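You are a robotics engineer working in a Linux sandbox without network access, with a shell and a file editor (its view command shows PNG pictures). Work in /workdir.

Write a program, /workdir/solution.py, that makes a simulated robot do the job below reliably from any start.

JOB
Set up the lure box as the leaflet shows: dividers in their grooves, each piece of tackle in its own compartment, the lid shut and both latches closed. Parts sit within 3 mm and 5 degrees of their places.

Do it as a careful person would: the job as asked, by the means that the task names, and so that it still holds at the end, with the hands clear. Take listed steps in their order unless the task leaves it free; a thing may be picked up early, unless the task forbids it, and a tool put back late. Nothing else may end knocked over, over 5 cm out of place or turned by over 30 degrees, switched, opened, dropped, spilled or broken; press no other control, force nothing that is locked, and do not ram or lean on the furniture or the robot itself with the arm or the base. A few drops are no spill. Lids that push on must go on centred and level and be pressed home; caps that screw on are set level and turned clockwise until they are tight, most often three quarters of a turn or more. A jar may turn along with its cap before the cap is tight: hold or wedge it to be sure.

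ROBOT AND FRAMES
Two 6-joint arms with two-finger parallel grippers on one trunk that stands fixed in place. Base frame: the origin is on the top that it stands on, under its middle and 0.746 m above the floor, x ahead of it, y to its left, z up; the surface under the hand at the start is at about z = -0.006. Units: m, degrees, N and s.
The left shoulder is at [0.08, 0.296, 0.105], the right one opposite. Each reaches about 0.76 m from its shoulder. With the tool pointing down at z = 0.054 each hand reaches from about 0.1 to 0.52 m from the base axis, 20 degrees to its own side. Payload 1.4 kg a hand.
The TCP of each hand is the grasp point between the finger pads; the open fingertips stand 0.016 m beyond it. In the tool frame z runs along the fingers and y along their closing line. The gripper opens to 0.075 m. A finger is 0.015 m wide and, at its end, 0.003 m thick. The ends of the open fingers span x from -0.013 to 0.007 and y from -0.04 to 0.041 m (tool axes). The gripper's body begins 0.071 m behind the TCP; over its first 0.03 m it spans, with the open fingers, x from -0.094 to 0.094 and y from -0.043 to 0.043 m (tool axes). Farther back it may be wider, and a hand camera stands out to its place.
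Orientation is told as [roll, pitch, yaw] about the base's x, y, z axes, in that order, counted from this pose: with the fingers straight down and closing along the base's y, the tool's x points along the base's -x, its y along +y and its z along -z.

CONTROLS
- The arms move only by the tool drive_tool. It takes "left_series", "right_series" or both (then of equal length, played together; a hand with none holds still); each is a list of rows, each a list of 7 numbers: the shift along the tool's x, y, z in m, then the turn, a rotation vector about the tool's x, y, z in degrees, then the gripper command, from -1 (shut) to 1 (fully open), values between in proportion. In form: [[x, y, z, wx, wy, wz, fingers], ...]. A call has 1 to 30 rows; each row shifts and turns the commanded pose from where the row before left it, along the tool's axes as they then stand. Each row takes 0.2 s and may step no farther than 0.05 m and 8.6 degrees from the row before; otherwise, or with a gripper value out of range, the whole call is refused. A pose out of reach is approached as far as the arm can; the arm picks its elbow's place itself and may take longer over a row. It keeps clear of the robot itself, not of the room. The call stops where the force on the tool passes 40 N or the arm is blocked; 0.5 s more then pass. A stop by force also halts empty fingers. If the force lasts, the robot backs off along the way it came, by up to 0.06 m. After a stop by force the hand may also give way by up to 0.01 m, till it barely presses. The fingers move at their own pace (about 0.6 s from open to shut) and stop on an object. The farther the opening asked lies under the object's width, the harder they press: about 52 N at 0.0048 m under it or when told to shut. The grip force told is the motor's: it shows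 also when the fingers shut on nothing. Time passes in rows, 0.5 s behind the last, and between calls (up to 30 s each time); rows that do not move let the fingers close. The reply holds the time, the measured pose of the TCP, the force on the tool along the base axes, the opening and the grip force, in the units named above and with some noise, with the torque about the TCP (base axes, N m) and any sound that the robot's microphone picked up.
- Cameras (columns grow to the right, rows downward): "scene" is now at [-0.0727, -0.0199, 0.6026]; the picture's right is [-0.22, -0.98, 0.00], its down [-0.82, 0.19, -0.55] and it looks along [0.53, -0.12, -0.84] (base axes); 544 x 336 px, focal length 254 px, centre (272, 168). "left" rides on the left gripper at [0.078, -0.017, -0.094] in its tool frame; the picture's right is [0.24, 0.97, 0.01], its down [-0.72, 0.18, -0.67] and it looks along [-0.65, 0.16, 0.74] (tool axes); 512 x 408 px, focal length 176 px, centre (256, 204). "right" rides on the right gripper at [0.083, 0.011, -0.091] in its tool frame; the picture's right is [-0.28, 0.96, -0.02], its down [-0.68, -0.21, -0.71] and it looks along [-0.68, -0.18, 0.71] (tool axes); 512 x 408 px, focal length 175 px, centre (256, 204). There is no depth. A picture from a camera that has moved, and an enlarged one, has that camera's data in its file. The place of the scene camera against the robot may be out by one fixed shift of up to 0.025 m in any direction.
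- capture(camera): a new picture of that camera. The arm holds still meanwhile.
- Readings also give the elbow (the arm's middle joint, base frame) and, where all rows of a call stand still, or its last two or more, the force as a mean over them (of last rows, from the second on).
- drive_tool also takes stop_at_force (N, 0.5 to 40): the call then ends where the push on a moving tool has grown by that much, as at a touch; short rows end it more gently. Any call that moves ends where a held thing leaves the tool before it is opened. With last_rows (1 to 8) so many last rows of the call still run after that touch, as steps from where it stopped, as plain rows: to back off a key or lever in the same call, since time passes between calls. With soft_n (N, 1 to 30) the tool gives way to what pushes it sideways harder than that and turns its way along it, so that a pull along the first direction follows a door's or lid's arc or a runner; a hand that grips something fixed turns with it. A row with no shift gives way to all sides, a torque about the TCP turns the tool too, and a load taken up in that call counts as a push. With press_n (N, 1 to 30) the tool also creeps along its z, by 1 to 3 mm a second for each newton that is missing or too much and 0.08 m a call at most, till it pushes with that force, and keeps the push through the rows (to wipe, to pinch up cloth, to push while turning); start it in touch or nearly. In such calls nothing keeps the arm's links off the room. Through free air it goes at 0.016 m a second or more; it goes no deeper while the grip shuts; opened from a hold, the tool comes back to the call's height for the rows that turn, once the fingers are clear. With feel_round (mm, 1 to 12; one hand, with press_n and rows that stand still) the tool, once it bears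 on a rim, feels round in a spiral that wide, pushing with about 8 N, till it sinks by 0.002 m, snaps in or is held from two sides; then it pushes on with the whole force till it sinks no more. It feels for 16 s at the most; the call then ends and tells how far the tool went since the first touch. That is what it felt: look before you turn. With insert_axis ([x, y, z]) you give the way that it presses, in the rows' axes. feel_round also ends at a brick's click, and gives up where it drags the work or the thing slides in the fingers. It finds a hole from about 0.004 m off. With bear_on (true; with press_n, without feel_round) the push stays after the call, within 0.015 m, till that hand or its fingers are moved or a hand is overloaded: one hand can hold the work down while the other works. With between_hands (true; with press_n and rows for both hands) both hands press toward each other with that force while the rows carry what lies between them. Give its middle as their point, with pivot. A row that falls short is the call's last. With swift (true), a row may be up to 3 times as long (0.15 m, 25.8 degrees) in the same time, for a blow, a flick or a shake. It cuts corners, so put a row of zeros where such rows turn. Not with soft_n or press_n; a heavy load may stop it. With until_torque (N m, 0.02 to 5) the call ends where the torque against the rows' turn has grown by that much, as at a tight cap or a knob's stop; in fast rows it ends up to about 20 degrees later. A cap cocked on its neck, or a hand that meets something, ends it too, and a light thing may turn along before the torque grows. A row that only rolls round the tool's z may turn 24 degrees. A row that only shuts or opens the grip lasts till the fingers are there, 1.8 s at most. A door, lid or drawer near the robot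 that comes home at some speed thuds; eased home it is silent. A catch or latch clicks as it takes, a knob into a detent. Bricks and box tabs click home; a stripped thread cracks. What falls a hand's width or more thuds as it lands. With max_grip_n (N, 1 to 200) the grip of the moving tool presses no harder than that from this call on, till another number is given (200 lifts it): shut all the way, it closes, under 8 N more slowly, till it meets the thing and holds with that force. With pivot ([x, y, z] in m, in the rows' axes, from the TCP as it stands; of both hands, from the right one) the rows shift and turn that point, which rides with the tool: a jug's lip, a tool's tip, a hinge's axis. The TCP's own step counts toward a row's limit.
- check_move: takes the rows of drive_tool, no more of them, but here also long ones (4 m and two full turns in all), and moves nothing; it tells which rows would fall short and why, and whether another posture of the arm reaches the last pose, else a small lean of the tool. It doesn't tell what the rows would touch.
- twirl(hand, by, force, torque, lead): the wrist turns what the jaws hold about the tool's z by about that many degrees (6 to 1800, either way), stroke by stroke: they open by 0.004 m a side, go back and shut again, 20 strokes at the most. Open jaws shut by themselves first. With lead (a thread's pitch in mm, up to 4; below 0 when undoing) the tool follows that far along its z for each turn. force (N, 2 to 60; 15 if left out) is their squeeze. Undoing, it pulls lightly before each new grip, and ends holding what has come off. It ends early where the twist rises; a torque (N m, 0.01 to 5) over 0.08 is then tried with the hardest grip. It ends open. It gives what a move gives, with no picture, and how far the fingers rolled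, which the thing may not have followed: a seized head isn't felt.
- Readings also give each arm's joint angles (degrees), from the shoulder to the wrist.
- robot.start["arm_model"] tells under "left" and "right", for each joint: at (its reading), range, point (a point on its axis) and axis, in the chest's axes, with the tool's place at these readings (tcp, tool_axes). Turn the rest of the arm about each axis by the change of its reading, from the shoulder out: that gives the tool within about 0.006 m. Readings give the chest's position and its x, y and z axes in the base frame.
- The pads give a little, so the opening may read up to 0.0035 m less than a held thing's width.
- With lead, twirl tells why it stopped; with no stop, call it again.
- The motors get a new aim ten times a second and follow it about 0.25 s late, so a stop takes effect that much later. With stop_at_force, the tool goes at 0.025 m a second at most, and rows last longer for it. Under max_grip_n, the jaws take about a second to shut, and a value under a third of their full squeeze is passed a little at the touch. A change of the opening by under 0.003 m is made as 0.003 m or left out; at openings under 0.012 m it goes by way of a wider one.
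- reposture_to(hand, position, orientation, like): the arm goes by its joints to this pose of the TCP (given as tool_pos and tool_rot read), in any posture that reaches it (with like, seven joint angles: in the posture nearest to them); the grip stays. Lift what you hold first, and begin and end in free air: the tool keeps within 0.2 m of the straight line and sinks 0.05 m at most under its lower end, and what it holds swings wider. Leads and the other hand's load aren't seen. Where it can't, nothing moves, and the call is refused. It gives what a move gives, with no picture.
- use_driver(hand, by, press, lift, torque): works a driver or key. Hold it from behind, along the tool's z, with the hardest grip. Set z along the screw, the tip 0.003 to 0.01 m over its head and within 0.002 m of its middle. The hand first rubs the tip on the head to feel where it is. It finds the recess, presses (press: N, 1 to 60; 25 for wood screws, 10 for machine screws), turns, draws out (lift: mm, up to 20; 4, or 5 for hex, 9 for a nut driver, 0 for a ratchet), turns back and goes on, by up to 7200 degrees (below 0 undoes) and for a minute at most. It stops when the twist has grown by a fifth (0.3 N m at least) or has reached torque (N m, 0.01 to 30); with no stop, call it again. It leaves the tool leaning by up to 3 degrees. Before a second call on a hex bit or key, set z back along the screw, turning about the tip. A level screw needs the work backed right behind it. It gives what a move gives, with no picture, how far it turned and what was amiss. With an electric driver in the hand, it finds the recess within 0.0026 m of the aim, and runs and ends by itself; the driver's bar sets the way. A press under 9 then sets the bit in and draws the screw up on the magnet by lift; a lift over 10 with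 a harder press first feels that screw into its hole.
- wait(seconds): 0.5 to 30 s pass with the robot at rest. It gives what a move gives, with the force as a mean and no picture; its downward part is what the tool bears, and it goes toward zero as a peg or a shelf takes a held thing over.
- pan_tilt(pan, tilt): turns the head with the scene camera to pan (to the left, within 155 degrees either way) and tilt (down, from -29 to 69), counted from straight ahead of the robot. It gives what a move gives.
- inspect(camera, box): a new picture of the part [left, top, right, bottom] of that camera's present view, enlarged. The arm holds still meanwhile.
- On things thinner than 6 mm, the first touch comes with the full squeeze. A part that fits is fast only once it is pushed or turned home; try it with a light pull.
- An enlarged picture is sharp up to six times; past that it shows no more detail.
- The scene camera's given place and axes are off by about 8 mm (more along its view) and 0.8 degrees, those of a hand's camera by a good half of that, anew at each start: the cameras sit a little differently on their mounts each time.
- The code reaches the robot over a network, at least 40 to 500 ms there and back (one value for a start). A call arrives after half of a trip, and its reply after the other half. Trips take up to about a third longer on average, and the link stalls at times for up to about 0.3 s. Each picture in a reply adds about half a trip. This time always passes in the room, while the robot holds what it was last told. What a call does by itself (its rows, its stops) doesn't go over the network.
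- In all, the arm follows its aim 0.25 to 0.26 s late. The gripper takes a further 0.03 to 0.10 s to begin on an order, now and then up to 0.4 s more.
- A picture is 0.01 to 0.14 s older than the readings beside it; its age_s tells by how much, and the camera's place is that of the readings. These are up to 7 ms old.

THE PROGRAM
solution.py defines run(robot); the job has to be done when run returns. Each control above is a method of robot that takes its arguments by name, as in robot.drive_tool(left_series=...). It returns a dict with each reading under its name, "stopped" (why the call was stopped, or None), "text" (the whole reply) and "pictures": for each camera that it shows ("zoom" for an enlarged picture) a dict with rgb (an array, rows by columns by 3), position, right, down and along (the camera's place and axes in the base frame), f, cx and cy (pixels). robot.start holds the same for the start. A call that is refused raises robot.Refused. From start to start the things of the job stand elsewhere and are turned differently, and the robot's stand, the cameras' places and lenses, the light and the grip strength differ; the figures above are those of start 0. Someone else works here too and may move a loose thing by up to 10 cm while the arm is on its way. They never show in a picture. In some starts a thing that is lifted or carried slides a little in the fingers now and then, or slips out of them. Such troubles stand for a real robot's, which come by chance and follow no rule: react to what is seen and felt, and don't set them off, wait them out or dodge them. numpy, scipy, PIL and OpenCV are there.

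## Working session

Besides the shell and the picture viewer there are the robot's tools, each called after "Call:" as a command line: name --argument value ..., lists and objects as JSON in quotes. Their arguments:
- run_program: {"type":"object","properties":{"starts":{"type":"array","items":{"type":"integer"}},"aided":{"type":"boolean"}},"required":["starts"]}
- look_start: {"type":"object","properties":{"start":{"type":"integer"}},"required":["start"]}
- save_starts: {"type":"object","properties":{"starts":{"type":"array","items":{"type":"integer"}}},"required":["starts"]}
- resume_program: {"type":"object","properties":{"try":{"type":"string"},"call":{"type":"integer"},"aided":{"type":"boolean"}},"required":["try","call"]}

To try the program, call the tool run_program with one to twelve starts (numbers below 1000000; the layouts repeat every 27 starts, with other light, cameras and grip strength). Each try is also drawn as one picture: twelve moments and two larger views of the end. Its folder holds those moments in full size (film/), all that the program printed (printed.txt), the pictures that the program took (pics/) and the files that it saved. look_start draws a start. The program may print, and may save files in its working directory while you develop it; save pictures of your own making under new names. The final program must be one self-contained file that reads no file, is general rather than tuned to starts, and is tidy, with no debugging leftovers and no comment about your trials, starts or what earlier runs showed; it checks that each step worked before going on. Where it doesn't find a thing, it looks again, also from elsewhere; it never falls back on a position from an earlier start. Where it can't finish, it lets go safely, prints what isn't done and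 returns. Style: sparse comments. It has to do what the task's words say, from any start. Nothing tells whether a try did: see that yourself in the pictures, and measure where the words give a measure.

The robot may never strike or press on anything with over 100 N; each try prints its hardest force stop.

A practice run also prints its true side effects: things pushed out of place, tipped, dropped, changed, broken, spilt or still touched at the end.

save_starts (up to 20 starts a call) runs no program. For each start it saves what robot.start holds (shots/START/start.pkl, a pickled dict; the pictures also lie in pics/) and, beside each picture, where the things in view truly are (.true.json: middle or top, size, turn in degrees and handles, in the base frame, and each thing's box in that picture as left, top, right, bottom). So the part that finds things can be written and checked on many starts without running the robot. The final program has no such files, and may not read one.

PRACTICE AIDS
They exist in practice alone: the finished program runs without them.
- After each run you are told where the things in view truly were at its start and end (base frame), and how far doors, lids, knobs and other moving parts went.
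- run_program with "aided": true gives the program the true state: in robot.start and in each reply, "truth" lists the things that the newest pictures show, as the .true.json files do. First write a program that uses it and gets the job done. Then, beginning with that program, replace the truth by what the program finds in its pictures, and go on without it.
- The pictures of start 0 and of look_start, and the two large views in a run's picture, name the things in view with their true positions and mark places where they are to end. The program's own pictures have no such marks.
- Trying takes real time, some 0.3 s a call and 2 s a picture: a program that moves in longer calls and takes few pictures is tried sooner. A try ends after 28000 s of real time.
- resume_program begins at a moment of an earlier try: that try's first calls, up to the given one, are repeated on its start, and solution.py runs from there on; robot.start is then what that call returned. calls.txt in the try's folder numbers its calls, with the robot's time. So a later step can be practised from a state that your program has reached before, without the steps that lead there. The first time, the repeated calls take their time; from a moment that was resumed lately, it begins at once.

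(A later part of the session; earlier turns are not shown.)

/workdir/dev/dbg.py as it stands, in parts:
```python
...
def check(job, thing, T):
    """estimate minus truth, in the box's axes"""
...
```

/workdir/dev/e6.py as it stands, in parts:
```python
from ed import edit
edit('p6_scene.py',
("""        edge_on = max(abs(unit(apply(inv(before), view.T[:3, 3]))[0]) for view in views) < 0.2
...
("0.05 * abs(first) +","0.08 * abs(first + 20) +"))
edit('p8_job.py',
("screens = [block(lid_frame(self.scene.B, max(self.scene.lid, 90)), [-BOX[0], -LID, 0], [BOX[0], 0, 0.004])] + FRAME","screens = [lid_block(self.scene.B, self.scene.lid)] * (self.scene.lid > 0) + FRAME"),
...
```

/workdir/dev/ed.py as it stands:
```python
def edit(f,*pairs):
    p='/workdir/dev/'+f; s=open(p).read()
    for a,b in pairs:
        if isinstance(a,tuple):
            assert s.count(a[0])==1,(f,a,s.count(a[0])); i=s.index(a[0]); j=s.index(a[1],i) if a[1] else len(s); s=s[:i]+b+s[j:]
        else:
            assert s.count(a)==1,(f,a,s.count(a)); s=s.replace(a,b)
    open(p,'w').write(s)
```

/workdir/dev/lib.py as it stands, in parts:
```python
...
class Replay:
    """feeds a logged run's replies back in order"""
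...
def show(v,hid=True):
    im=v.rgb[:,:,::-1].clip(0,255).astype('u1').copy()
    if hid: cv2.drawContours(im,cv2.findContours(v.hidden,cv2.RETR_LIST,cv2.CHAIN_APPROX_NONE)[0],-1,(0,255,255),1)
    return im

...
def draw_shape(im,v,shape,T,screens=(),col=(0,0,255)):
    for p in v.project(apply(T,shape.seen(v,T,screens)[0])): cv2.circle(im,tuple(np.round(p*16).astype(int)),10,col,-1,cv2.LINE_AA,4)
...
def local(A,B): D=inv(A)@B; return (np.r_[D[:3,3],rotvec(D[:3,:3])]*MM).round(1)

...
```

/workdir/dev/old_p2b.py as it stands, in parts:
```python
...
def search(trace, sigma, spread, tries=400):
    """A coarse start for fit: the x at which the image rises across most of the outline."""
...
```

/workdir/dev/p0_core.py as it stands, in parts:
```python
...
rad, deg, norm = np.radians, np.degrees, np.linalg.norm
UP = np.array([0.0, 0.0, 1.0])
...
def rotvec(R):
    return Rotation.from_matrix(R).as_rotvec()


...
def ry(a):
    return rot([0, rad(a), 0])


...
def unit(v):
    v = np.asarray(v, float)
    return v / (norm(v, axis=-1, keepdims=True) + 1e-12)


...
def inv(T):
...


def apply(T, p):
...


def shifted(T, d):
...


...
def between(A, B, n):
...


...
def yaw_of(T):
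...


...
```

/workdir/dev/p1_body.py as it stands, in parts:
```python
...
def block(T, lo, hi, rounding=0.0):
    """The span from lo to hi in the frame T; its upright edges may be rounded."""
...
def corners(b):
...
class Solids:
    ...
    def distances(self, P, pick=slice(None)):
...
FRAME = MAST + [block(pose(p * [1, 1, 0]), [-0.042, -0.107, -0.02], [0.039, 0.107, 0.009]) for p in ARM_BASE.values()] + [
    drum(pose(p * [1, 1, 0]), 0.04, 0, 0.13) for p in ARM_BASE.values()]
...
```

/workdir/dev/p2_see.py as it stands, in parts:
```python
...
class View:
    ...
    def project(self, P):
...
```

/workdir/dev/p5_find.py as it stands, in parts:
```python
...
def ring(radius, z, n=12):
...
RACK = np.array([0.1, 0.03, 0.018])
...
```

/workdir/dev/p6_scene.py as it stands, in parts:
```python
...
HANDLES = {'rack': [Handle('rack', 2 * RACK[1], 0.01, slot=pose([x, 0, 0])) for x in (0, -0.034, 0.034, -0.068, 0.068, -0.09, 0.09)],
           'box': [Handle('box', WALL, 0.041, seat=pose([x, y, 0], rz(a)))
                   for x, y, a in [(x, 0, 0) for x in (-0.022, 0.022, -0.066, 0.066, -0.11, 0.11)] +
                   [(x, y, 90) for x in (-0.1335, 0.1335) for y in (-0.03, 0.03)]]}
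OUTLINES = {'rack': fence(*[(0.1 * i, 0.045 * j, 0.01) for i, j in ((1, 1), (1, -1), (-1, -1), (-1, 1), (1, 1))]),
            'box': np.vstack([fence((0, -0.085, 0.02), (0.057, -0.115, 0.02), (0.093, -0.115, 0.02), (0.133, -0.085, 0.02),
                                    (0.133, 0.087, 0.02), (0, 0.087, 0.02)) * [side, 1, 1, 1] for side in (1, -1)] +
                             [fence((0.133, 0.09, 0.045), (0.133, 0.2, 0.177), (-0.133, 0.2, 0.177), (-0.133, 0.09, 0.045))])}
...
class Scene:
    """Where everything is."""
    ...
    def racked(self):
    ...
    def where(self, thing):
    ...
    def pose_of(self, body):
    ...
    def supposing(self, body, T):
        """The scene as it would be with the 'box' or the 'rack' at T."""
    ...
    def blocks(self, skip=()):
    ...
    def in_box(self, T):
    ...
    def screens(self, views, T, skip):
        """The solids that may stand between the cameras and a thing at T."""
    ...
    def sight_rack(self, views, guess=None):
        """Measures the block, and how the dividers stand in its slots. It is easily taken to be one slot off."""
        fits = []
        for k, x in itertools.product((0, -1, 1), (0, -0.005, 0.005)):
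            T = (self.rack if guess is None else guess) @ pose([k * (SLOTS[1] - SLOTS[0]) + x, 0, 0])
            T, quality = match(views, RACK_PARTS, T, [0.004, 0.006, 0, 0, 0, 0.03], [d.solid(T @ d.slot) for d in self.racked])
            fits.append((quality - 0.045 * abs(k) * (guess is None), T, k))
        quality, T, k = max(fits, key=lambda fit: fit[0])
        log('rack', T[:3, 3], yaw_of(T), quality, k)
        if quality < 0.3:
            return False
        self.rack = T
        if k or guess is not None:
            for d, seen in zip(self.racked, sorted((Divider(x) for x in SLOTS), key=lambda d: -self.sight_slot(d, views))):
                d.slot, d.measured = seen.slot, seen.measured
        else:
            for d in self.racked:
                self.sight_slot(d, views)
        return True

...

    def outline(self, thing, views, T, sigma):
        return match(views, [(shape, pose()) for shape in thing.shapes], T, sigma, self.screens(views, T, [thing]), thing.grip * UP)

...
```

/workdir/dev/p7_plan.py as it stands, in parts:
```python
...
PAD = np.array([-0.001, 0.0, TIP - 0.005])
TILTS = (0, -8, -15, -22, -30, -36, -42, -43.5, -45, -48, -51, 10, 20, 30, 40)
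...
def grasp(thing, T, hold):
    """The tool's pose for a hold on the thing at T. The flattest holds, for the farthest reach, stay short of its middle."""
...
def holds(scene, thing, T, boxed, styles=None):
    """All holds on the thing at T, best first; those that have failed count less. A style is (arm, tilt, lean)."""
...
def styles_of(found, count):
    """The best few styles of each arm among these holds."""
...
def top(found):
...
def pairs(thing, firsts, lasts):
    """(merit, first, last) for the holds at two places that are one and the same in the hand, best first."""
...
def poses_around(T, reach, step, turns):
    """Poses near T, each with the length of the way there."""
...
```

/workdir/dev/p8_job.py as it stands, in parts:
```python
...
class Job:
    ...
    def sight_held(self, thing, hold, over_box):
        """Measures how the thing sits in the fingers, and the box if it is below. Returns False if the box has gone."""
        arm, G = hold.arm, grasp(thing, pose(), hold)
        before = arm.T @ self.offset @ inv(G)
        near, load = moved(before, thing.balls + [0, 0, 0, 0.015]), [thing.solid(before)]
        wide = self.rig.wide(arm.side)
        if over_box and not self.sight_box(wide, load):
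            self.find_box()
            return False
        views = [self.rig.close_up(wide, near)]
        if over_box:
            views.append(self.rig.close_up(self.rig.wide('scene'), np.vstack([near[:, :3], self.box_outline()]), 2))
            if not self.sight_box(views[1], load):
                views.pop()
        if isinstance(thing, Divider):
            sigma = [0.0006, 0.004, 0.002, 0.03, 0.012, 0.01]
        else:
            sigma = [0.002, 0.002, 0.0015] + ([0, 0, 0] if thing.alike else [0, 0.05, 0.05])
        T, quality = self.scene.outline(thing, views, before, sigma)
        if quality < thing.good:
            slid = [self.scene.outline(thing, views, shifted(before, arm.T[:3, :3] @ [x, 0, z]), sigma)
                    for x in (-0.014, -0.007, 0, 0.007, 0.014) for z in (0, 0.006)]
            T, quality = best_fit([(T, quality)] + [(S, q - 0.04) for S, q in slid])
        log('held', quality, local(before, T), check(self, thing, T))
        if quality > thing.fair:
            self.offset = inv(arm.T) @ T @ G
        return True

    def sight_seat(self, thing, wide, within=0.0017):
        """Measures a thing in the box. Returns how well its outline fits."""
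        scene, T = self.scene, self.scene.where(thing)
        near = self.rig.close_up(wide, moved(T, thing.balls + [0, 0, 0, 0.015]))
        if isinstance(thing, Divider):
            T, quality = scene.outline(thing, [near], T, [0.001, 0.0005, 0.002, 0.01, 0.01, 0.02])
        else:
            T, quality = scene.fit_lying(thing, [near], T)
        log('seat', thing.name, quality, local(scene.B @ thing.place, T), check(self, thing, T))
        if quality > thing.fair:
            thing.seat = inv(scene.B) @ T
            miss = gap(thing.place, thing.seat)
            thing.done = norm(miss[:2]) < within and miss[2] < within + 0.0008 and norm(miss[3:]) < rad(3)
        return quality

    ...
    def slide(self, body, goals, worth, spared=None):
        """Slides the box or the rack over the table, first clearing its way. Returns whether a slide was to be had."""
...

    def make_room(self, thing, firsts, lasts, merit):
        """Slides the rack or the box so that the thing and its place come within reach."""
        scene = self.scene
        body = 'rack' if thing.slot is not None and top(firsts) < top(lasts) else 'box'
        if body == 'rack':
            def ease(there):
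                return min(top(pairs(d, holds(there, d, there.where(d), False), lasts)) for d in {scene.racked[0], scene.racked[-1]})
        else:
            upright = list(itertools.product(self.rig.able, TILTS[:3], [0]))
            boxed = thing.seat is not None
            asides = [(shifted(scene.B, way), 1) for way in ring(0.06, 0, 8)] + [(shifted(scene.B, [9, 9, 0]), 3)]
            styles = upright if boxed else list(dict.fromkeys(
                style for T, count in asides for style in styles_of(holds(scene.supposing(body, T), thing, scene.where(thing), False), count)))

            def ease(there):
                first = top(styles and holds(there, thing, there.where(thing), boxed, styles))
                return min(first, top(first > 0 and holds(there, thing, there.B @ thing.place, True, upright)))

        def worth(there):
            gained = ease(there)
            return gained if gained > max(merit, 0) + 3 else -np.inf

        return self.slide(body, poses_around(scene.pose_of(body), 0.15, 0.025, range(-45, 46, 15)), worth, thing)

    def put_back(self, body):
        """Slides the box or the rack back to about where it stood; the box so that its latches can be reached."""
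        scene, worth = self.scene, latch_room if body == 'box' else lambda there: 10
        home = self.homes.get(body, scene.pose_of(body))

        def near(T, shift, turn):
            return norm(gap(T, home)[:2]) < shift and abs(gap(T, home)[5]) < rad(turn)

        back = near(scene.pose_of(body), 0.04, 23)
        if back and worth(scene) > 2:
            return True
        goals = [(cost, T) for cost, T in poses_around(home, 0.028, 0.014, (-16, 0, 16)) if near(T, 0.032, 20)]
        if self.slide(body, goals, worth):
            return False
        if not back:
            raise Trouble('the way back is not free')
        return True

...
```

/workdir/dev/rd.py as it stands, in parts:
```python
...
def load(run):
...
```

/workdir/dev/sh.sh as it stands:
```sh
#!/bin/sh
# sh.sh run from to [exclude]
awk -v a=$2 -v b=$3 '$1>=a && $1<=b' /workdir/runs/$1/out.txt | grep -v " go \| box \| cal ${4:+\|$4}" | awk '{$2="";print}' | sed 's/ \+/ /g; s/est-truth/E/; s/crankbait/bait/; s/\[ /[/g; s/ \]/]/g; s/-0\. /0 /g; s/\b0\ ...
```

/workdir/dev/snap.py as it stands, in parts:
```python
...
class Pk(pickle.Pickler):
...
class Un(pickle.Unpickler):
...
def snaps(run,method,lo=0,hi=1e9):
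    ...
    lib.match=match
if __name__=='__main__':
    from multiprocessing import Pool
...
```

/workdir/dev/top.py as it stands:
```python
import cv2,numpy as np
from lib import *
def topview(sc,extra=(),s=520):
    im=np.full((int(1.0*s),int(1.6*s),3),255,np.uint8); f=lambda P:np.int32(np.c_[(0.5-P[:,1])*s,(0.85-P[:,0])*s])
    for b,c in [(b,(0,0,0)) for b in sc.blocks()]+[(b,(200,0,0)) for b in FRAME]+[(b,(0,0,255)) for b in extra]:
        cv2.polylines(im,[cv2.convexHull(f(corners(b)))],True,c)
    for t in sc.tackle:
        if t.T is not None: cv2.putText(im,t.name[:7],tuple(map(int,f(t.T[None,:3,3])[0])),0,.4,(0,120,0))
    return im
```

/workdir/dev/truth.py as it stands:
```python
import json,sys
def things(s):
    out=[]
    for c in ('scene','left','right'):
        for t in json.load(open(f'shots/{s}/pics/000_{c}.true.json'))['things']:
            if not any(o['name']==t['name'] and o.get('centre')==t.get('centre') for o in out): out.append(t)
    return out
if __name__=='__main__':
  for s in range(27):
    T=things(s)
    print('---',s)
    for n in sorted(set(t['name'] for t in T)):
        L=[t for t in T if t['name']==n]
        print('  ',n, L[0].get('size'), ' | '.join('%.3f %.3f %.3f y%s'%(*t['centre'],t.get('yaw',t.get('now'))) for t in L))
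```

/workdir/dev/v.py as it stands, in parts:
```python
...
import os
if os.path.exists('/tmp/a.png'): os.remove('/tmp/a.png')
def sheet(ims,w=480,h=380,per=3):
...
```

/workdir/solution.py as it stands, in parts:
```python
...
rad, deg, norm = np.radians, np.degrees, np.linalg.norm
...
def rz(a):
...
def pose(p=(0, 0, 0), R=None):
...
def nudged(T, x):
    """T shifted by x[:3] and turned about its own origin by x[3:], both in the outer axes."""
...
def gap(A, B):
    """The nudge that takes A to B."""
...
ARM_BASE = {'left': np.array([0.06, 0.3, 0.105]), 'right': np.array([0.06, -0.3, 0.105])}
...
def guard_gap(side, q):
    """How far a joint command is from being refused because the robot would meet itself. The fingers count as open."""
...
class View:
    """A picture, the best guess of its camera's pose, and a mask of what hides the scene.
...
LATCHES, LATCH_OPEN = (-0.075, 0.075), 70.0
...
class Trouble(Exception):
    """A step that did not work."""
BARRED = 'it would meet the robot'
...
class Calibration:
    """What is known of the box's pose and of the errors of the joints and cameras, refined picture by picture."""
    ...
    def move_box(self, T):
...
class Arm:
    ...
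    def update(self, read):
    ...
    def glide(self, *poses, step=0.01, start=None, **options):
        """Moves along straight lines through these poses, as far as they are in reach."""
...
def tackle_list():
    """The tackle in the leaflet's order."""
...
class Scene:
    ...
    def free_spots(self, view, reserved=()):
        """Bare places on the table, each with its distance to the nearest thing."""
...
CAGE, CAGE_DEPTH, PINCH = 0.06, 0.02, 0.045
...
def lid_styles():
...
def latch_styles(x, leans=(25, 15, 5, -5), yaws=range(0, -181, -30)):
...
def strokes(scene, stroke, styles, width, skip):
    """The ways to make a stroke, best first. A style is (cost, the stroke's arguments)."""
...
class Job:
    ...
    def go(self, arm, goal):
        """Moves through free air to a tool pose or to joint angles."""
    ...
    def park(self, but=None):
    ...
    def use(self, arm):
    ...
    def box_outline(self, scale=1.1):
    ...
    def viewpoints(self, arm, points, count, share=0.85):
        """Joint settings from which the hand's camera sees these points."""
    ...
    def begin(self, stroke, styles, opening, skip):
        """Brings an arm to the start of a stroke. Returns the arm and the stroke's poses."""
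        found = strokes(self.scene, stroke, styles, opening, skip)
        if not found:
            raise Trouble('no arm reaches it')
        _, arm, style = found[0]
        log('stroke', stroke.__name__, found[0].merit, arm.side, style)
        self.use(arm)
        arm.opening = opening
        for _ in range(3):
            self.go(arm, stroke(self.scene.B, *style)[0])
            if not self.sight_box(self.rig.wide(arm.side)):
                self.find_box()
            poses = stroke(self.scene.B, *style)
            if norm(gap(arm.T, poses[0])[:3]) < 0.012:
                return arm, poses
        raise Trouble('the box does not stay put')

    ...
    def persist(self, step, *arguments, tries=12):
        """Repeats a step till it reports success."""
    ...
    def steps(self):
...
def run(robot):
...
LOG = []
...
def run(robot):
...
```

```bash
cd /workdir/dev; mkdir -p sims; cat > mksim.py <<'E'
"""pickles the job after the survey, with its overview, into sims/"""
from snap import *
def one(run):
    spec=importlib.util.spec_from_file_location('sol',f'/workdir/runs/{run}/solution.py'); S=importlib.util.module_from_spec(spec); sys.modules['sol']=S; spec.loader.exec_module(S)
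    R=Replay(run); R.L=R.L[:200]; R.__dict__.update(seen_truth=None,last_text='')
    def new(self,*a):
        f=io.BytesIO(); Pk(f).dump(self); v=self.overview
        pickle.dump((f.getvalue(),dict(rgb=v.rgb.clip(0,255).astype('u1'),f=v.f,cx=v.c[0]+.5,cy=v.c[1]+.5),v.T,v.hidden,v.white,dict(R.start['pictures'])),open('sims/%s.pkl'%run.split('start')[1],'wb')); raise Replay.End
    S.Job.fit_divider=new
    try:
        with contextlib.redirect_stdout(io.StringIO()): S.run(R)
    except Replay.End: pass
if __name__=='__main__':
    from multiprocessing import Pool
    with Pool(2,maxtasksperchild=1) as P: P.map(one,sys.argv[1:],1)
E
cat > sim.py <<'E'
"""sim.py seed[,seed..] start... : the planner alone, with teleports. Seeds > 0 add noise and moved things."""
from snap import *
import time
def load_job(n):
    b,pic,T,hidden,white,lenses=pickle.load(open('sims/%s.pkl'%n,'rb')); job=Un(io.BytesIO(b)).load(); fresh={t.name:t for t in tackle_list()}
    for t in job.scene.tackle: t.__dict__.update(fresh[t.name].__dict__)
    v=View(pic,T); v.hidden,v.white=hidden,white; job.overview=v; job.rig.lenses=lenses; job.begun=set()
    for a in job.arms.values(): a.shunned=[]
    return job
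class SArm(Arm):
    def put(s,q):
        for _ in range(3): s.links=s.links+q-s.q
    def follow(s,way,step=0,**o):
        s.width=s.opening or s.width
        for a,b in zip([s.q]+way,way):
            for q in np.linspace(a,b,6)[1:]:
                if guard_gap(s.side,q-s.errors)<0: s.shunned.append(q); s.rig.ev.append('BARRED'); return BARRED
        if way: s.put(way[-1])
    def settle(s,T,*a): return norm(gap(s.T,T)[:3])
    def press(s,*a): pass
    def anchor(s): s.adrift=False
    def set_fingers(s,o,force=None): s.opening=o; s.width=o or s.rig.wanted.width
class Sim(Job):
    def face(s,*a): pass
    def calibrate(s,arm):
        s.rig.ev.append('cal'+arm.side)
        if len(s.viewpoints(arm,s.box_outline(),60))<4: s.rig.able.remove(arm); raise Trouble('no view')
        arm.calibrated=True
    def look_over(s):
        if not s.held: s.park()
        return s.overview
    def check_seats(s,t): return True
    def sight(s,thing,arm):
        s.rig.wanted=thing; sc=s.scene; r=s.rng
        if thing.seat is not None: thing.done=not isinstance(thing,Handle); return
        if not s.fuzz: return
        if thing.slot is not None:
            if not isinstance(thing,Handle) and not hasattr(thing,'seen'): thing.seen=1; thing.slot=thing.slot@pose([0,r.normal()*.003,0])
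        elif not hasattr(thing,'seen'):
            thing.seen=1; thing.T=nudged(thing.T,[*r.normal(size=2)*.002,0,0,0,0])
            if r.random()<.12:
                P,room=sc.free_spots(s.overview); P=P[norm(P-thing.T[:3,3],axis=1)<.1]
                if len(P): thing.T=pose(P[r.integers(len(P))],thing.T[:3,:3]@rz(r.normal()*15*(not thing.alike))); s.rig.ev.append('(moved)')
    def sight_held(s,*a): return True
    def set_down(s,*a): s.rig.ev.append('stop'); return Job.set_down(s,*a)
    def begin(s,stroke,styles,opening,skip):
        found=strokes(s.scene,stroke,styles,opening,skip)
        if not found: raise Trouble('no arm reaches it')
        m,arm,style=found[0]; s.use(arm); arm.opening=arm.width=opening; poses=stroke(s.scene.B,*style); s.go(arm,poses[0])
        if m<2: s.rig.ev.append('%s:%.0f'%(stroke.__name__[:5],m))
        return arm,poses
    def shut_lid(s):
        arm,poses=s.begin(lid_stroke,lid_styles(),CAGE,['lid',*LATCHES])
        if arm.glide(*poses[1:]): return False
        s.scene.lid=0; return True
    def close_latch(s,x,p):
        arm,poses=s.begin(latch_stroke,latch_styles(x),0,['lid',x])
        if arm.glide(*poses[1:]): return False
        s.scene.latches[x]=7; arm,poses=s.begin(pinch_stroke,latch_styles(x,(21,16,11,6,2),(0,180)),PINCH,['lid',x]); return not arm.glide(poses[1],poses[0])
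def sim(a):
    seed,n=a; job=load_job(n); job.__class__=Sim; job.rng=np.random.default_rng([seed,int(n)]); job.fuzz=seed>0; ev=job.rig.ev=[]; out=[]; t0=time.time()
    for arm in job.arms.values(): arm.__class__=SArm
    if seed:
        r=job.rng; job.known.move_box(nudged(job.scene.B,[*r.normal(size=2)*.003,0,0,0,r.normal()*.01])); job.scene.rack=nudged(job.scene.rack,[*r.normal(size=2)*.003,0,0,0,r.normal()*.01])
        for side in ARM_BASE: job.known.x[Calibration.ARM[side]][:6]=r.normal(size=6)*[1,1,1,2.3,2.3,2.3]
    def log(t):
        if os.environ.get('V'): print(t)
        w=t.split()
        if w[0]=='SLIDE': ev.append('S:'+w[1])
        elif w[0]=='NO': ev.append('no:'+w[2])
        elif w[0]=='TROUBLE': ev.append('T:'+t[-22:])
        elif w[0]=='take' and float([x for x in w if x[-1].isdigit()][0])<3: ev.append('tight')
    lib.LOG[:]=[log]
    for name,*step in list(job.steps())[2:]:
        try: job.persist(*step); bad=0
        except Trouble as e: bad=1
        if ev: out.append(''.join(w[0] for w in name.split()[-2:])+' '+' '.join(e for k,e in enumerate(ev) if e not in ev[max(0,k-2):k] or e[0] in 'Ss')); ev.clear()
        if bad: out.append('FAILED'); break
    if os.environ.get('V'):
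        from top import topview; cv2.imwrite('/tmp/a.png',topview(job.scene))
    print(n,seed,'%ds'%(time.time()-t0),' | '.join(out)[:400]+' FAILED'*bad,flush=True)
if __name__=='__main__':
    from multiprocessing import Pool
    with Pool(2) as P: P.map(sim,[(int(s),n) for s in sys.argv[1].split(',') for n in sys.argv[2:] or sorted(f[:-4] for f in os.listdir('sims'))],1)
E
time python3 mksim.py 034_start220 034_start222 034_start224 035_start226 035_start227 035_start230 035_start231 035_start233 035_start234 037_start232 037_start235 037_start236 037_start237 037_start238 037_start240 037_start241 037_start242 038_start216 038_start217 038_start218 038_start219 038_start221 038_start223 038_start225 038_start228 038_start229; ls sims | wc -l
```

```text
26
real	3m14.926s
user	5m51.387s
sys	0m7.928s
```

```bash
cd /workdir/dev; python3 - <<'E'
from ed import edit
edit('p8_job.py',(("    def make_room(self","    def put_back(self"),'''    def make_room(self, thing, firsts, lasts, merit):
        """Slides the rack or the box so that the thing and its place come within reach."""
        scene = self.scene
        if thing.slot is not None:
            bodies = ['rack', 'box'] if top(firsts) < top([hold for hold in lasts if hold.arm.side == 'right']) else ['box', 'rack']

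            def ease(there):
                lasts = holds(there, thing, there.B @ thing.place, True)
                return np.mean([max(-2, top(lasts and pairs(d, holds(there, d, there.where(d), False, styles_of(lasts, 20)), lasts)))
                                for d in {scene.racked[0], scene.racked[-1]}])
        else:
            bodies, boxed = ['box'], thing.seat is not None
            upright = list(itertools.product(self.rig.able, TILTS[:3], [0]))
            asides = [(shifted(scene.B, way), 1) for way in ring(0.06, 0, 8)] + [(shifted(scene.B, [9, 9, 0]), 3)]
            styles = upright if boxed else list(dict.fromkeys(
                style for T, count in asides for style in styles_of(holds(scene.supposing('box', T), thing, scene.where(thing), False), count)))

            def ease(there):
                first = top(styles and holds(there, thing, there.where(thing), boxed, styles))
                return min(first, top(first > 0 and holds(there, thing, there.B @ thing.place, True, upright)))

        def worth(there):
            gained = ease(there)
            return gained if gained > max(merit, 0) + 3 else -np.inf

        return any(self.slide(body, poses_around(scene.pose_of(body), 0.15, 0.025, range(-45, 46, 15)), worth, thing) for body in bodies)

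'''))
E
grep -c "def put_back" p8_job.py; timeout 570 python3 sim.py 0 217 221 216 231 238 241 2>&1 | tail -20
```

```text
1
217 0 142s d2 no:rack S:box | d3 S:rack | d6 S:rack | rb no:box T:bobber is out of reach | FAILED FAILED
216 0 33s d5 S:rack | yb stop | st stop | bc calleft | wc stop | bb S:rack
221 0 178s d4 no:box S:rack stop S:box calleft | rb S:box S:box S:box S:box S:box S:box S:box S:box S:box S:box S:box S:box | FAILED FAILED
231 0 34s yb stop | oc S:box calleft stop | bb S:box
238 0 46s d4 S:rack | rb stop | st S:box stop | wc S:box | bb S:rack
241 0 30s oc calleft stop
```

```bash
cd /workdir/dev; sed -i "s#cv2.imwrite('/tmp/a.png',topview(job.scene))#cv2.imwrite('/tmp/top%s.png'%n,topview(job.scene))#; s#^    if os.environ.get('V'):\$#    if bad: f=io.BytesIO(); job.__class__=Job; [setattr(a,'__class__',Arm) for a in job.arms.values()]; Pk(f).dump(job); open('/tmp/fail%s_%d.pkl'%(n,seed),'wb').write(f.getvalue())\n    if bad or os.environ.get('V'):#" sim.py
cat >> sim.py <<'E'
def failed(n,seed):
    a=load_job(n); job=Un(open('/tmp/fail%s_%d.pkl'%(n,seed),'rb')).load(); job.overview=a.overview; job.rig.lenses=a.rig.lenses; fresh={t.name:t for t in tackle_list()}
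    for t in job.scene.tackle: t.__dict__.update(fresh[t.name].__dict__)
    job.__class__=Sim
    for arm in job.arms.values(): arm.__class__=SArm
    return job
def hs(l,n=8): return [(h.arm.side[0],round(float(h.merit),1),*h[2:5]) for h in l[:n]]
E
V=1 timeout 570 python3 sim.py 0 221 2>&1 | grep -v "^go\|hover\|down\|home\|^set\|gripped\|slid\|after" | cut -c1-150 > /tmp/s221 & V=1 timeout 570 python3 sim.py 0 217 2>&1 | grep -v "^go\|hover\|down\|home\|^set\|gripped\|slid\|after" | cut -c1-150 > /tmp/s217; wait; grep -v take /tmp/s221 | head -28;  grep -v take /tmp/s217 | head -16; python3 -c "
import cv2,numpy as np
cv2.imwrite('/tmp/a.png',np.hstack([cv2.imread('/tmp/top217.png'),cv2.imread('/tmp/top221.png')[:,:550]]))"
```

```text
plan divider 12.981 14.000 14.598
plan divider 12.510 14.000 13.673
plan divider 12.158 14.000 12.832
plan divider 9.418 14.000 -inf
NO SLIDE box
SLIDE rack -7.241 [-83.4  93.1   0.    0.    0.   45. ] (-36, 0, 0) 7.760 ['split shot tub']
plan divider 9.704 14.000 4.783
SLIDE box 6.708 [-0.  0.  0.  0.  0. 45.] (0, 0, 180) 13.580 []
plan divider 10.453 14.000 12.832
plan divider 10.453 13.760 12.832
plan divider 9.704 13.760 11.984
plan red bobber 7.150 10.914 -inf
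stopover 0.865 [ 0.28   0.34  -0.004]
SLIDE box 7.150 [0. 0. 0. 0. 0. 0.] (0, 0, 180) 17.080 []
plan red bobber 7.150 10.914 -inf
stopover 0.865 [ 0.28   0.34  -0.004]
SLIDE box 7.150 [-0.  0.  0.  0.  0.  0.] (0, 0, 180) 17.080 []
plan red bobber 7.150 10.914 -inf
stopover 0.865 [ 0.28   0.34  -0.004]
SLIDE box 7.150 [-0.  0.  0.  0.  0.  0.] (0, 0, 180) 17.080 []
plan red bobber 7.150 10.914 -inf
stopover 0.865 [ 0.28   0.34  -0.004]
SLIDE box 7.150 [0. 0. 0. 0. 0. 0.] (0, 0, 180) 17.080 []
plan red bobber 7.150 10.914 -inf
stopover 0.865 [ 0.28   0.34  -0.004]
SLIDE box 7.150 [-0.  0.  0.  0.  0.  0.] (0, 0, 180) 17.080 []
plan red bobber 7.150 10.914 -inf
stopover 0.865 [ 0.28   0.34  -0.004]
plan divider 12.158 14.000 8.959
plan divider -inf 14.000 -inf
NO SLIDE rack
SLIDE box 4.854 [ 0.  0.  0.  0.  0. 30.] (0, 0, 180) 17.080 []
plan divider 12.644 14.000 15.308
plan divider -inf 14.000 -inf
SLIDE rack 6.196 [86.1 26.8  0.   0.   0.  15. ] (-36, 0, 180) 8.743 []
plan divider 13.041 14.000 15.745
plan divider 13.041 14.000 15.745
plan divider 12.528 13.760 13.660
plan divider 4.805 13.760 -inf
SLIDE rack 9.100 [ 0.  0.  0.  0.  0. 15.] (0, 0, 180) 10.980 []
plan divider 10.228 13.760 12.606
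plan red bobber -inf 10.914 -inf
NO SLIDE box
TROUBLE the red bobber is out of reach
```

View /tmp/a.png

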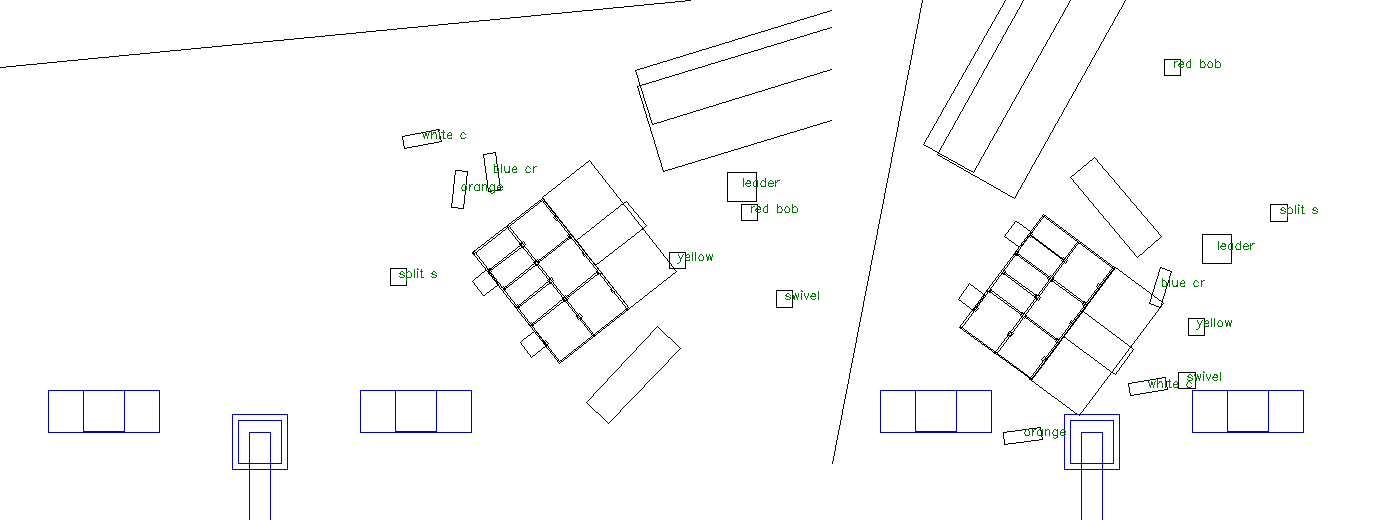

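```bash
cd /workdir/dev; cat > k17.py <<'E'
from sim import *
job=failed('217',0); sc=job.scene; far=sc.supposing('box',shifted(sc.B,[9,9,0])); arm=job.arms['right']; print(arm.errors)
for t in sc.tackle[:5]:
    d=t.T[:3,3]-ARM_BASE['right']; d[2]=0
    print(t.name,norm(d).round(3),hs(holds(far,t,t.T,False),3), [(round(s*1000),round(float(top(holds(far,t,shifted(t.T,unit(d)*s),False))),1)) for s in (-.02,-.01,-.005,.005,.01,.02)])
import truth
for k in (1,28,55,109,136):
    try: print(k,[(t['name'],t['centre'][:2]) for t in truth.things(k) if t['centre'][1]<-.85])
    except Exception as e: print(k,e)
E
python3 k17.py
```

```text
Traceback (most recent call last):
  File "/workdir/dev/k17.py", line 2, in <module>
    job=failed('217',0); sc=job.scene; far=sc.supposing('box',shifted(sc.B,[9,9,0])); arm=job.arms['right']; print(arm.errors)
  File "/workdir/dev/sim.py", line 87, in failed
    a=load_job(n); job=Un(open('/tmp/fail%s_%d.pkl'%(n,seed),'rb')).load(); job.overview=a.overview; job.rig.lenses=a.rig.lenses; fresh={t.name:t for t in tackle_list()}
                       ~~~~~~~~~~~~~~~~~~~~~~~~~~~~~~~~~~~~~~~~~~~~~~~~~^^
TypeError: 'NoneType' object is not callable
```

```bash
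cd /workdir/dev; sed -i "s#if bad: f=io.BytesIO(); #if bad: f=io.BytesIO(); job.rng=None; #" sim.py; sed -i "s#failed('217',0)#load_job('217')#" k17.py; python3 k17.py
```

```text
[-1.3409  0.6206  0.2091 -0.5553 -3.3001 -2.2334]
red bobber 0.746 [] [(-20, -inf), (-10, -inf), (-5, -inf), (5, -inf), (10, -inf), (20, -inf)]
split shot tub 0.259 [('r', 14.0, 0, 0, 0), ('r', 14.0, 0, 0, 15), ('r', 14.0, 0, 0, 30)] [(-20, 14.0), (-10, 14.0), (-5, 14.0), (5, 14.0), (10, 14.0), (20, 14.0)]
yellow bobber 0.58 [('r', 13.1, -30, 0, 300), ('r', 13.1, -30, 0, 285), ('r', 13.1, -30, 0, 315)] [(-20, 13.1), (-10, 13.1), (-5, 13.1), (5, 13.0), (10, 12.9), (20, 12.9)]
swivel tub 0.741 [] [(-20, -inf), (-10, -inf), (-5, -inf), (5, -inf), (10, -inf), (20, -inf)]
leader spool 0.761 [] [(-20, -inf), (-10, -inf), (-5, -inf), (5, -inf), (10, -inf), (20, -inf)]
1 [Errno 2] No such file or directory: 'shots/1/pics/000_scene.true.json'
28 [Errno 2] No such file or directory: 'shots/28/pics/000_scene.true.json'
55 [Errno 2] No such file or directory: 'shots/55/pics/000_scene.true.json'
109 [Errno 2] No such file or directory: 'shots/109/pics/000_scene.true.json'
136 [Errno 2] No such file or directory: 'shots/136/pics/000_scene.true.json'
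```

```bash
cd /workdir/dev; python3 - <<'E'
from ed import edit
edit('p8_job.py',(("            bodies, boxed = ['box']","        return any(self.slide("),'''            bodies, boxed = ['box'], thing.seat is not None
            asides = [(shifted(scene.B, way), 1) for way in ring(0.06, 0, 8)] + [(shifted(scene.B, [9, 9, 0]), 3)]
            styles = list(itertools.product(self.rig.able, TILTS[:3], [0]) if boxed else dict.fromkeys(
                style for T, count in asides for style in styles_of(holds(scene.supposing('box', T), thing, scene.where(thing), False), count)))

            def ease(there):
                found = {hold.arm: hold.merit for hold in reversed(styles and holds(there, thing, there.where(thing), boxed, styles))}
                return max([min(first, top(holds(there, thing, there.B @ thing.place, True, [(arm, tilt, 0) for tilt in TILTS[:3]])))
                            for arm, first in found.items()], default=-np.inf)

        def worth(there, least=max(merit, ease(scene) - 2, 0) + 3):
            gained = ease(there)
            return gained if gained > least else -np.inf

'''))
E
nohup python3 sim.py 0 221 218 219 220 222 223 224 225 226 227 228 229 230 232 233 234 235 236 237 240 242 > /tmp/sim0 2>&1 & sleep 560; cat /tmp/sim0
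```

```text
218 0 24s d5 S:rack | oc stop | bc calleft | bb no:rack T:e way back is not free | FAILED FAILED
221 0 111s d4 no:box S:rack stop S:box calleft | rb S:box stop | oc stop | bc stop | wc S:box T: way for the right arm | bb S:box | bb S:rack
219 0 107s bc stop | bb S:box
220 0 24s st stop | wc stop | tl calleft
222 0 20s tl calleft
223 0 23s wc calleft stop
224 0 36s st S:box | ls stop | oc calleft stop | wc stop | bb S:box
226 0 31s d6 S:rack | yb stop | oc tight stop | tl calleft
225 0 62s rb S:box stop | yb stop | ls calleft stop | wc stop | bb S:box
227 0 36s d6 S:box | rb stop | oc S:box | wc stop | bb S:box
228 0 33s d5 S:rack | yb stop | st calleft stop | bb S:rack
230 0 22s st stop | tl calleft
229 0 32s d5 S:rack | rb S:box | st stop | oc stop | bb S:box | bb S:rack
232 0 25s wc tight stop | tl calleft
233 0 26s d5 S:rack | st stop | yb stop | ls tight stop | bc calleft | bb S:rack
234 0 20s bc calleft
235 0 24s d6 S:rack | tl calleft
236 0 22s st stop | ls tight stop | oc calleft | wc stop
237 0 24s oc tight stop | wc calleft stop
242 0 24s rb stop | yb stop | ls stop
240 0 62s d6 S:rack | oc calleft stop | bb S:box
```

```bash
cd /workdir/dev; nohup python3 sim.py 1,2 216 218 219 220 221 222 223 224 225 226 227 228 229 230 231 232 233 234 235 236 237 238 240 241 242 > /tmp/sim1 2>&1 &
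cd /workdir/dev; V=1 python3 sim.py 0 218 | grep "SLIDE"; cat > k17.py <<'E'
from sim import *
from top import topview
job=failed('218',0); sc=job.scene; home=job.homes['rack']
for T in between(sc.rack,home,3):
    th=sc.supposing('rack',T); print([round(float(top(holds(th,h,th.where(h),False))),1) for h in HANDLES['rack']])
cv2.imwrite('/tmp/a.png',topview(sc,[block(home,-RACK,RACK)]))
out=OUTLINES['rack']; S=Solids(sc.supposing('rack', pose(9 * UP)).blocks()+FRAME)
for T in between(sc.rack,home,7): print(S.distances(apply(T,out[:,:3])).min().round(3),end=' ')
E
python3 k17.py
```

```text
SLIDE rack 6.396 [-85.7  28.    0.    0.    0.  -15. ] (0, 0, 180) 10.980 []
NO SLIDE rack
NO SLIDE rack
NO SLIDE rack
NO SLIDE rack
NO SLIDE rack
NO SLIDE rack
NO SLIDE rack
NO SLIDE rack
NO SLIDE rack
NO SLIDE rack
NO SLIDE rack
NO SLIDE rack
[9.0, 8.8, 9.0, 8.5, 9.0, 8.5, 9.0]
[9.0, 9.0, 9.0, 8.8, 9.0, 8.8, 9.0]
[9.0, 9.0, 9.0, 9.0, -inf, 8.8, -inf]
0.047 0.034 0.021 0.008 -0.001 -0.002 -0.006 
```

View /tmp/a.png

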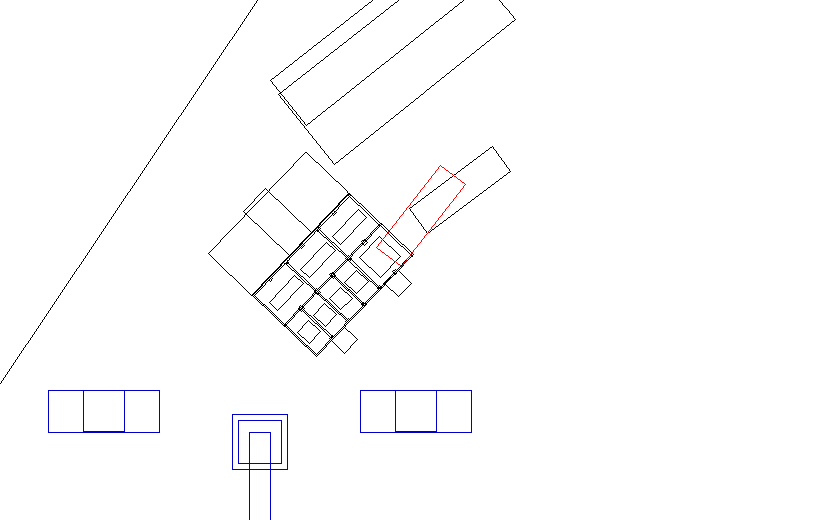

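```bash
cd /workdir/dev; ./sh.sh 038_start218 40 90 "down\|hover\|home\|held\|seat\|set \|found" | head; python3 v.py 038_start218 5 50 79; sleep 400; cat /tmp/sim1 | sed 's/ calleft//g; s/ stop//g; s/| [a-z0-9]* |/|/g; s/| [a-z0-9]* |/|/g' | grep "T:\|no:\|BARR"; wc -l /tmp/sim1
```

```text
47 rack [0.458 -0.328 -0.006] 141.816 0.586 1
47 rack [0.435 -0.31 -0.006] 141.815 0.494 1
49 == fit divider 1
49 plan divider 13.041 14.000 15.745
51 rack [0.462 -0.33 -0.006] 142.025 0.339 -1
51 take divider 13.041 right (0, 0, 270) 13.041 moved [-0.3 -0.1 0 0 0 0.2] E [-0.3 1.7 0.5] tilt 3
57 gripped 0.001 1.500 [-2.5, -0.8, -0.3]
77 == fit divider 2
77 plan divider 13.041 14.000 15.745
79 rack [0.489 -0.35 -0.006] 142.246 0.411 -1
218 1 38s d5 S:rack | bb no:rack T:e way back is not free | FAILED FAILED
221 1 105s d4 no:box S:rack | d5 S:rack | d6 S:box | wc S:box | bb S:box | bb S:rack
223 1 28s st (moved) T:ub is not where it was | wc
224 1 43s rb (moved) T:er is not where it was | st S:box | bb S:box
227 1 51s d6 S:box | oc S:box | wc (moved) T:it is not where it was | bb S:box
10 /tmp/sim1
```

View /tmp/a.png

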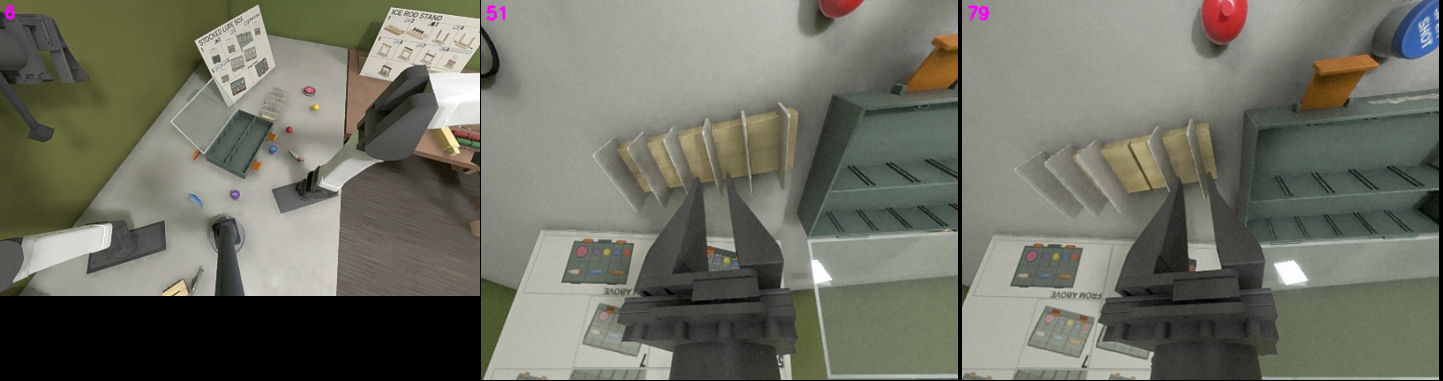

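```bash
cd /workdir/dev; python3 - <<'E'
from ed import edit
edit('p6_scene.py',("""            fits.append((quality - 0.045 * abs(k) * (guess is None), T, k))
""","""            free = not any(self.in_box(pose(p)) for p in corners(block(T, 0.005 - RACK, RACK - 0.005)))
            fits.append((quality * free - 0.045 * abs(k) * (guess is None), T, k))
"""))
E
sleep 550; wc -l /tmp/sim1
```

```text
29 /tmp/sim1
```

```bash
cd /workdir/dev; python3 - <<'E'
from ed import edit
edit('p8_job.py',(("        if isinstance(thing, Divider):\n            sigma = [0.0006","    def sight_seat("),'''        T, quality = self.scene.fit_held(thing, views, before, arm.T @ pose(PAD))
        log('held', quality, local(before, T), check(self, thing, T))
        if quality > thing.fair:
            self.offset = inv(arm.T) @ T @ G
        if thing in self.scene.tackle and abs(rotvec(self.offset[:3, :3])[1]) > rad(9):
            turned = min((hold._replace(tilt=tilt) for tilt in TILTS), key=lambda h: norm(gap(arm.T, grasp(thing, T, h))[3:]))
            if turned.tilt != hold.tilt:
                self.hold, self.offset = turned, inv(arm.T) @ grasp(thing, T, turned)
                raise Trouble('the %s has turned in the fingers' % thing.name)
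        return True

'''))
edit('p6_scene.py',("    def outline(self, thing","""    def fit_held(self, thing, views, T, pads):
        \"\"\"Fits a thing that is held near T. It may have slid or turned between the pads.\"\"\"
        spin, turn = pose(), np.array([0, 0, 0, 0, 0.05, 0])
        if isinstance(thing, Divider):
            sigma, turn = [0.0006, 0.004, 0.002, 0.03, 0.012, 0.01], np.roll(turn, -1)
        elif isinstance(thing, Bait):
            sigma = [0.002, 0.002, 0.0015, 0, 0.05, 0.05]
        else:
            sigma, spin = [0.0025, 0.0015, 0.0018, 0, 0, 0], pose(R=rz(yaw_of(inv(T) @ pads)))
        slips = [(pose([x, 0, z]), 0.04 * bool(x or z), sigma) for x in (-0.012, -0.006, 0, 0.006, 0.012) for z in (-0.007, 0, 0.007)]
        slips += [(pose(R=ry(a)), 0.06, sigma + turn) for a in (-36, -24, -12, 12, 24, 36)]
        fits = [(*self.outline(thing, views, pads @ slip @ inv(pads) @ T @ spin, doubt), odds) for slip, odds, doubt in slips]
        T, quality, _ = max(fits, key=lambda fit: fit[1] - fit[2])
        return T @ inv(spin), quality

    def outline(self, thing"""))
E
cat > b8.py <<'E'
"""held fits, new against logged; hover fits with free height"""
from snap import *
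import re,time
def one(run):
    old={int(m[0]):m[1] for m in re.findall(r'^(\d+) \d+ held (.*)$',open(f'/workdir/runs/{run}/out.txt').read(),re.M)}; out=[]; res=[]
    lib.LOG[:]=[out.append]
    for i,job,(th,hold,*over) in snaps(run,'sight_held'):
        out.clear(); t=time.time(); o0=job.offset
        try: job.sight_held(th,hold,*(over or [True]))
        except (Trouble,Replay.End,KeyError) as e: pass
        c=job.rig.robot.i; new=[l[5:] for l in out if l.startswith('held')]
        if new and c in old: res.append((run,c,th.name,hold[2:5],old[c],new[0],gap(o0,job.offset),time.time()-t))
    return res
if __name__=='__main__':
    from multiprocessing import Pool
    with Pool(2,maxtasksperchild=1) as P: R=sum(P.map(one,sys.argv[1:],1),[])
    pickle.dump(R,open('/tmp/b8.pkl','wb'))
    vec=lambda s:np.array(re.search(r'\[([^]]*)\]',s).group(1).split(),float)
    print(len(R),np.mean([r[-1] for r in R]))
    for r in R:
        d=vec(r[4])-vec(r[5])
        if norm(d[:3])>1.5 or norm(d[3:])>2.5: print(re.sub(' +',' ','%s %d %s %s\n   %s\n   %s'%r[:6]).replace('est-truth','E').replace('\n',' |'))
E
sleep 500; cat /tmp/sim1 | sed 's/ calleft//g; s/ stop//g; s/(moved) T:.. is not where it was/mv/g; s/| [a-z0-9]* |/|/g; s/| [a-z0-9]* |/|/g' | grep "T:\|no:\|BARR"; wc -l /tmp/sim1
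```

```text
218 1 38s d5 S:rack | bb no:rack T:e way back is not free | FAILED FAILED
221 1 105s d4 no:box S:rack | d5 S:rack | d6 S:box | wc S:box | bb S:box | bb S:rack
233 1 46s d5 S:rack | rb mv | ls no:box tight | oc mv | bb S:rack
218 2 22s d5 S:rack | bb no:rack T:e way back is not free | FAILED FAILED
221 2 86s d4 no:box S:rack | d6 S:box | oc S:box T:it is not where it was | bb S:rack
223 2 24s ls | oc T:it is not where it was | wc
234 2 26s rb T:er is not where it was | ls mv | bc
233 2 30s d6 S:rack | ls tight | bb S:rack T:ck is not where it was S:rack
50 /tmp/sim1
```

```bash
cd /workdir/dev; nohup python3 b8.py 037_start232 037_start235 037_start236 037_start237 037_start238 037_start240 037_start241 037_start242 038_start218 038_start219 038_start223 038_start225 038_start228 038_start229 > /tmp/b8 2>&1 & sleep 575; cat /tmp/b8
```

```text
226 3.301916785999737
037_start232 589 white crankbait (0, 0, 180) | 0.275 [-1.3 -0. 2.5 0. 2.8 1.4] E [0.7 3.3 1.3] yaw 0.7 tilt 0 | 0.337 [-2.8 -0.3 1.3 0. 5. 2.8] E [-0.4 3. 0. ] yaw 2.1 tilt 0
037_start235 550 white crankbait (0, 0, 180) | 0.232 [ 1.2 -0.4 -1.2 0. 0.5 1.6] E [ 0.5 2.5 -2. ] yaw 0.5 tilt 1 | 0.348 [ 5.6 -0.9 6.4 0. -2.3 0.5] E [4.5 2. 5.5] yaw -0.6 tilt 1
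037_start236 245 red bobber (-15, 0, 0) | 0.451 [-1.2 -0.2 0.5 0. 0. 0. ] E [ 0.3 -0.4 -0.4] yaw 0.0 tilt 0 | 0.633 [ 13.7 -2.7 -2.6 -0.1 -37.1 0. ] E [ 4.9 -3. -6.9] yaw 0.0 tilt 0
037_start236 302 yellow bobber (-15, 0, 0) | 0.574 [-0.2 0.4 0.1 0. 0. 0. ] E [-0. -0.4 0. ] yaw 0.0 tilt 0 | 0.643 [ 14.8 -2. -0.8 -0. -40.7 0. ] E [ 4. -2.8 -5. ] yaw 0.0 tilt 0
037_start242 458 yellow bobber (-15, 0, 0) | 0.231 [ 1.6 0. -0.6 0. 0. 0. ] E [-1.8 0.1 0.5] yaw 0.0 tilt 41 | 0.327 [ 11. -0.5 3.7 -0.1 -43.5 0. ] E [-4.1 -0.4 0.2] yaw 0.0 tilt 41
038_start218 415 leader spool (-22, 0, 90) | 0.357 [ 0.3 -1.1 -2.3 0. 0. 0. ] E [ 2. 1.9 -1.3] yaw 0.0 tilt 1 | 0.438 [-0.9 -7.2 2. 0. 0. -0. ] E [ 0.8 -4.2 3. ] yaw 0.0 tilt 1
038_start219 483 blue crankbait (30, 0, 0) | 0.328 [-1.3 1.6 -0.8 -0. -1.4 2. ] E [ 4.3 -1.4 -2.4] yaw 1.9 tilt 20 | 0.458 [ 2. -0.1 1.7 -0.2 -21.9 1.2] E [ 2.6 -1.2 -0.6] yaw 1.2 tilt 20
038_start223 415 swivel tub (-30, 0, 45) | 0.249 [ 6.8 4.2 -1.4 0. 0. 0. ] E [ 5.6 18.1 -2. ] yaw 0.0 tilt 1 | 0.429 [-7.9 -7.9 3.4 0. -0. 0. ] E [ 2.6 -0.6 3.1] yaw 0.0 tilt 1
038_start223 598 white crankbait (-43.5, -15, 180) | 0.148 [ 0.4 0.6 0.4 0. 1.4 -1.4] E [-0.5 2. 0.1] yaw -3.6 tilt 0 | 0.198 [ 5. 0.5 2.9 -0. -2.9 -2.3] E [-4.2 3.3 2.6] yaw -4.5 tilt 0
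038_start225 595 yellow bobber (-30, 0, 0) | 0.322 [17. -2.9 0.5 0. 0. 0. ] E [19.5 17.6 -2.7] yaw 0.0 tilt 0 | 0.440 [-4.8 0.2 4.5 0. -0. 0. ] E [3.3 2.7 1.4] yaw 0.0 tilt 0
038_start228 412 yellow bobber (-42, 20, 0) | 0.275 [ 3.5 -0.5 2.7 0. 0. 0. ] E [ 9.8 -0.6 0.7] yaw 0.0 tilt 1 | 0.437 [-7.9 0. 3.6 0. 0. -0. ] E [-1.4 -3.1 1.5] yaw 0.0 tilt 1
```

```bash
cd /workdir/dev; cat > k15.py <<'E'
from snap import *
from v import sheet
ims=[]; old=Scene.fit_held
def fit(sc,th,views,T0,pads):
    T,q=old(sc,th,views,T0,pads); B,qb=sc.outline(th,views,T0,[0.002, 0.002, 0.0015] + ([0, 0, 0] if th.alike else [0, 0.05, 0.05]))
    print([[round(float(sc.outline(th,[v],X,np.zeros(6))[1]),2) for v in views] for X in (B,T)])
    for v in views:
        im=show(v)
        for s in th.shapes: draw_shape(im,v,s,B,sc.screens([v],B,[th]),(255,0,0)); draw_shape(im,v,s,T,sc.screens([v],T,[th]),(0,255,0))
        if v.camera=='scene': c=v.project(T[None,:3,3])[0].astype(int); im=im[max(0,c[1]-130):c[1]+90,max(0,c[0]-130):c[0]+130]
        ims.append(im)
    return T,q
Scene.fit_held=fit
for run,c in (('037_start235',550),('037_start236',245),('038_start218',415),('038_start223',598)):
    i,job,a=list(snaps(run,'sight_held',c-6,c-1))[-1]; job.rig.robot.i=i
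    try: job.sight_held(*(a+(True,))[:3])
    except Trouble: pass
sheet(ims,380,300,4)
E
python3 k15.py
```

```text
[[0.26, 0.21], [0.35, 0.0]]
[[0.54, 0.37], [0.58, 0.66]]
[[0.36, 0.0], [0.44, 0.0]]
[[0.15], [0.2]]
```

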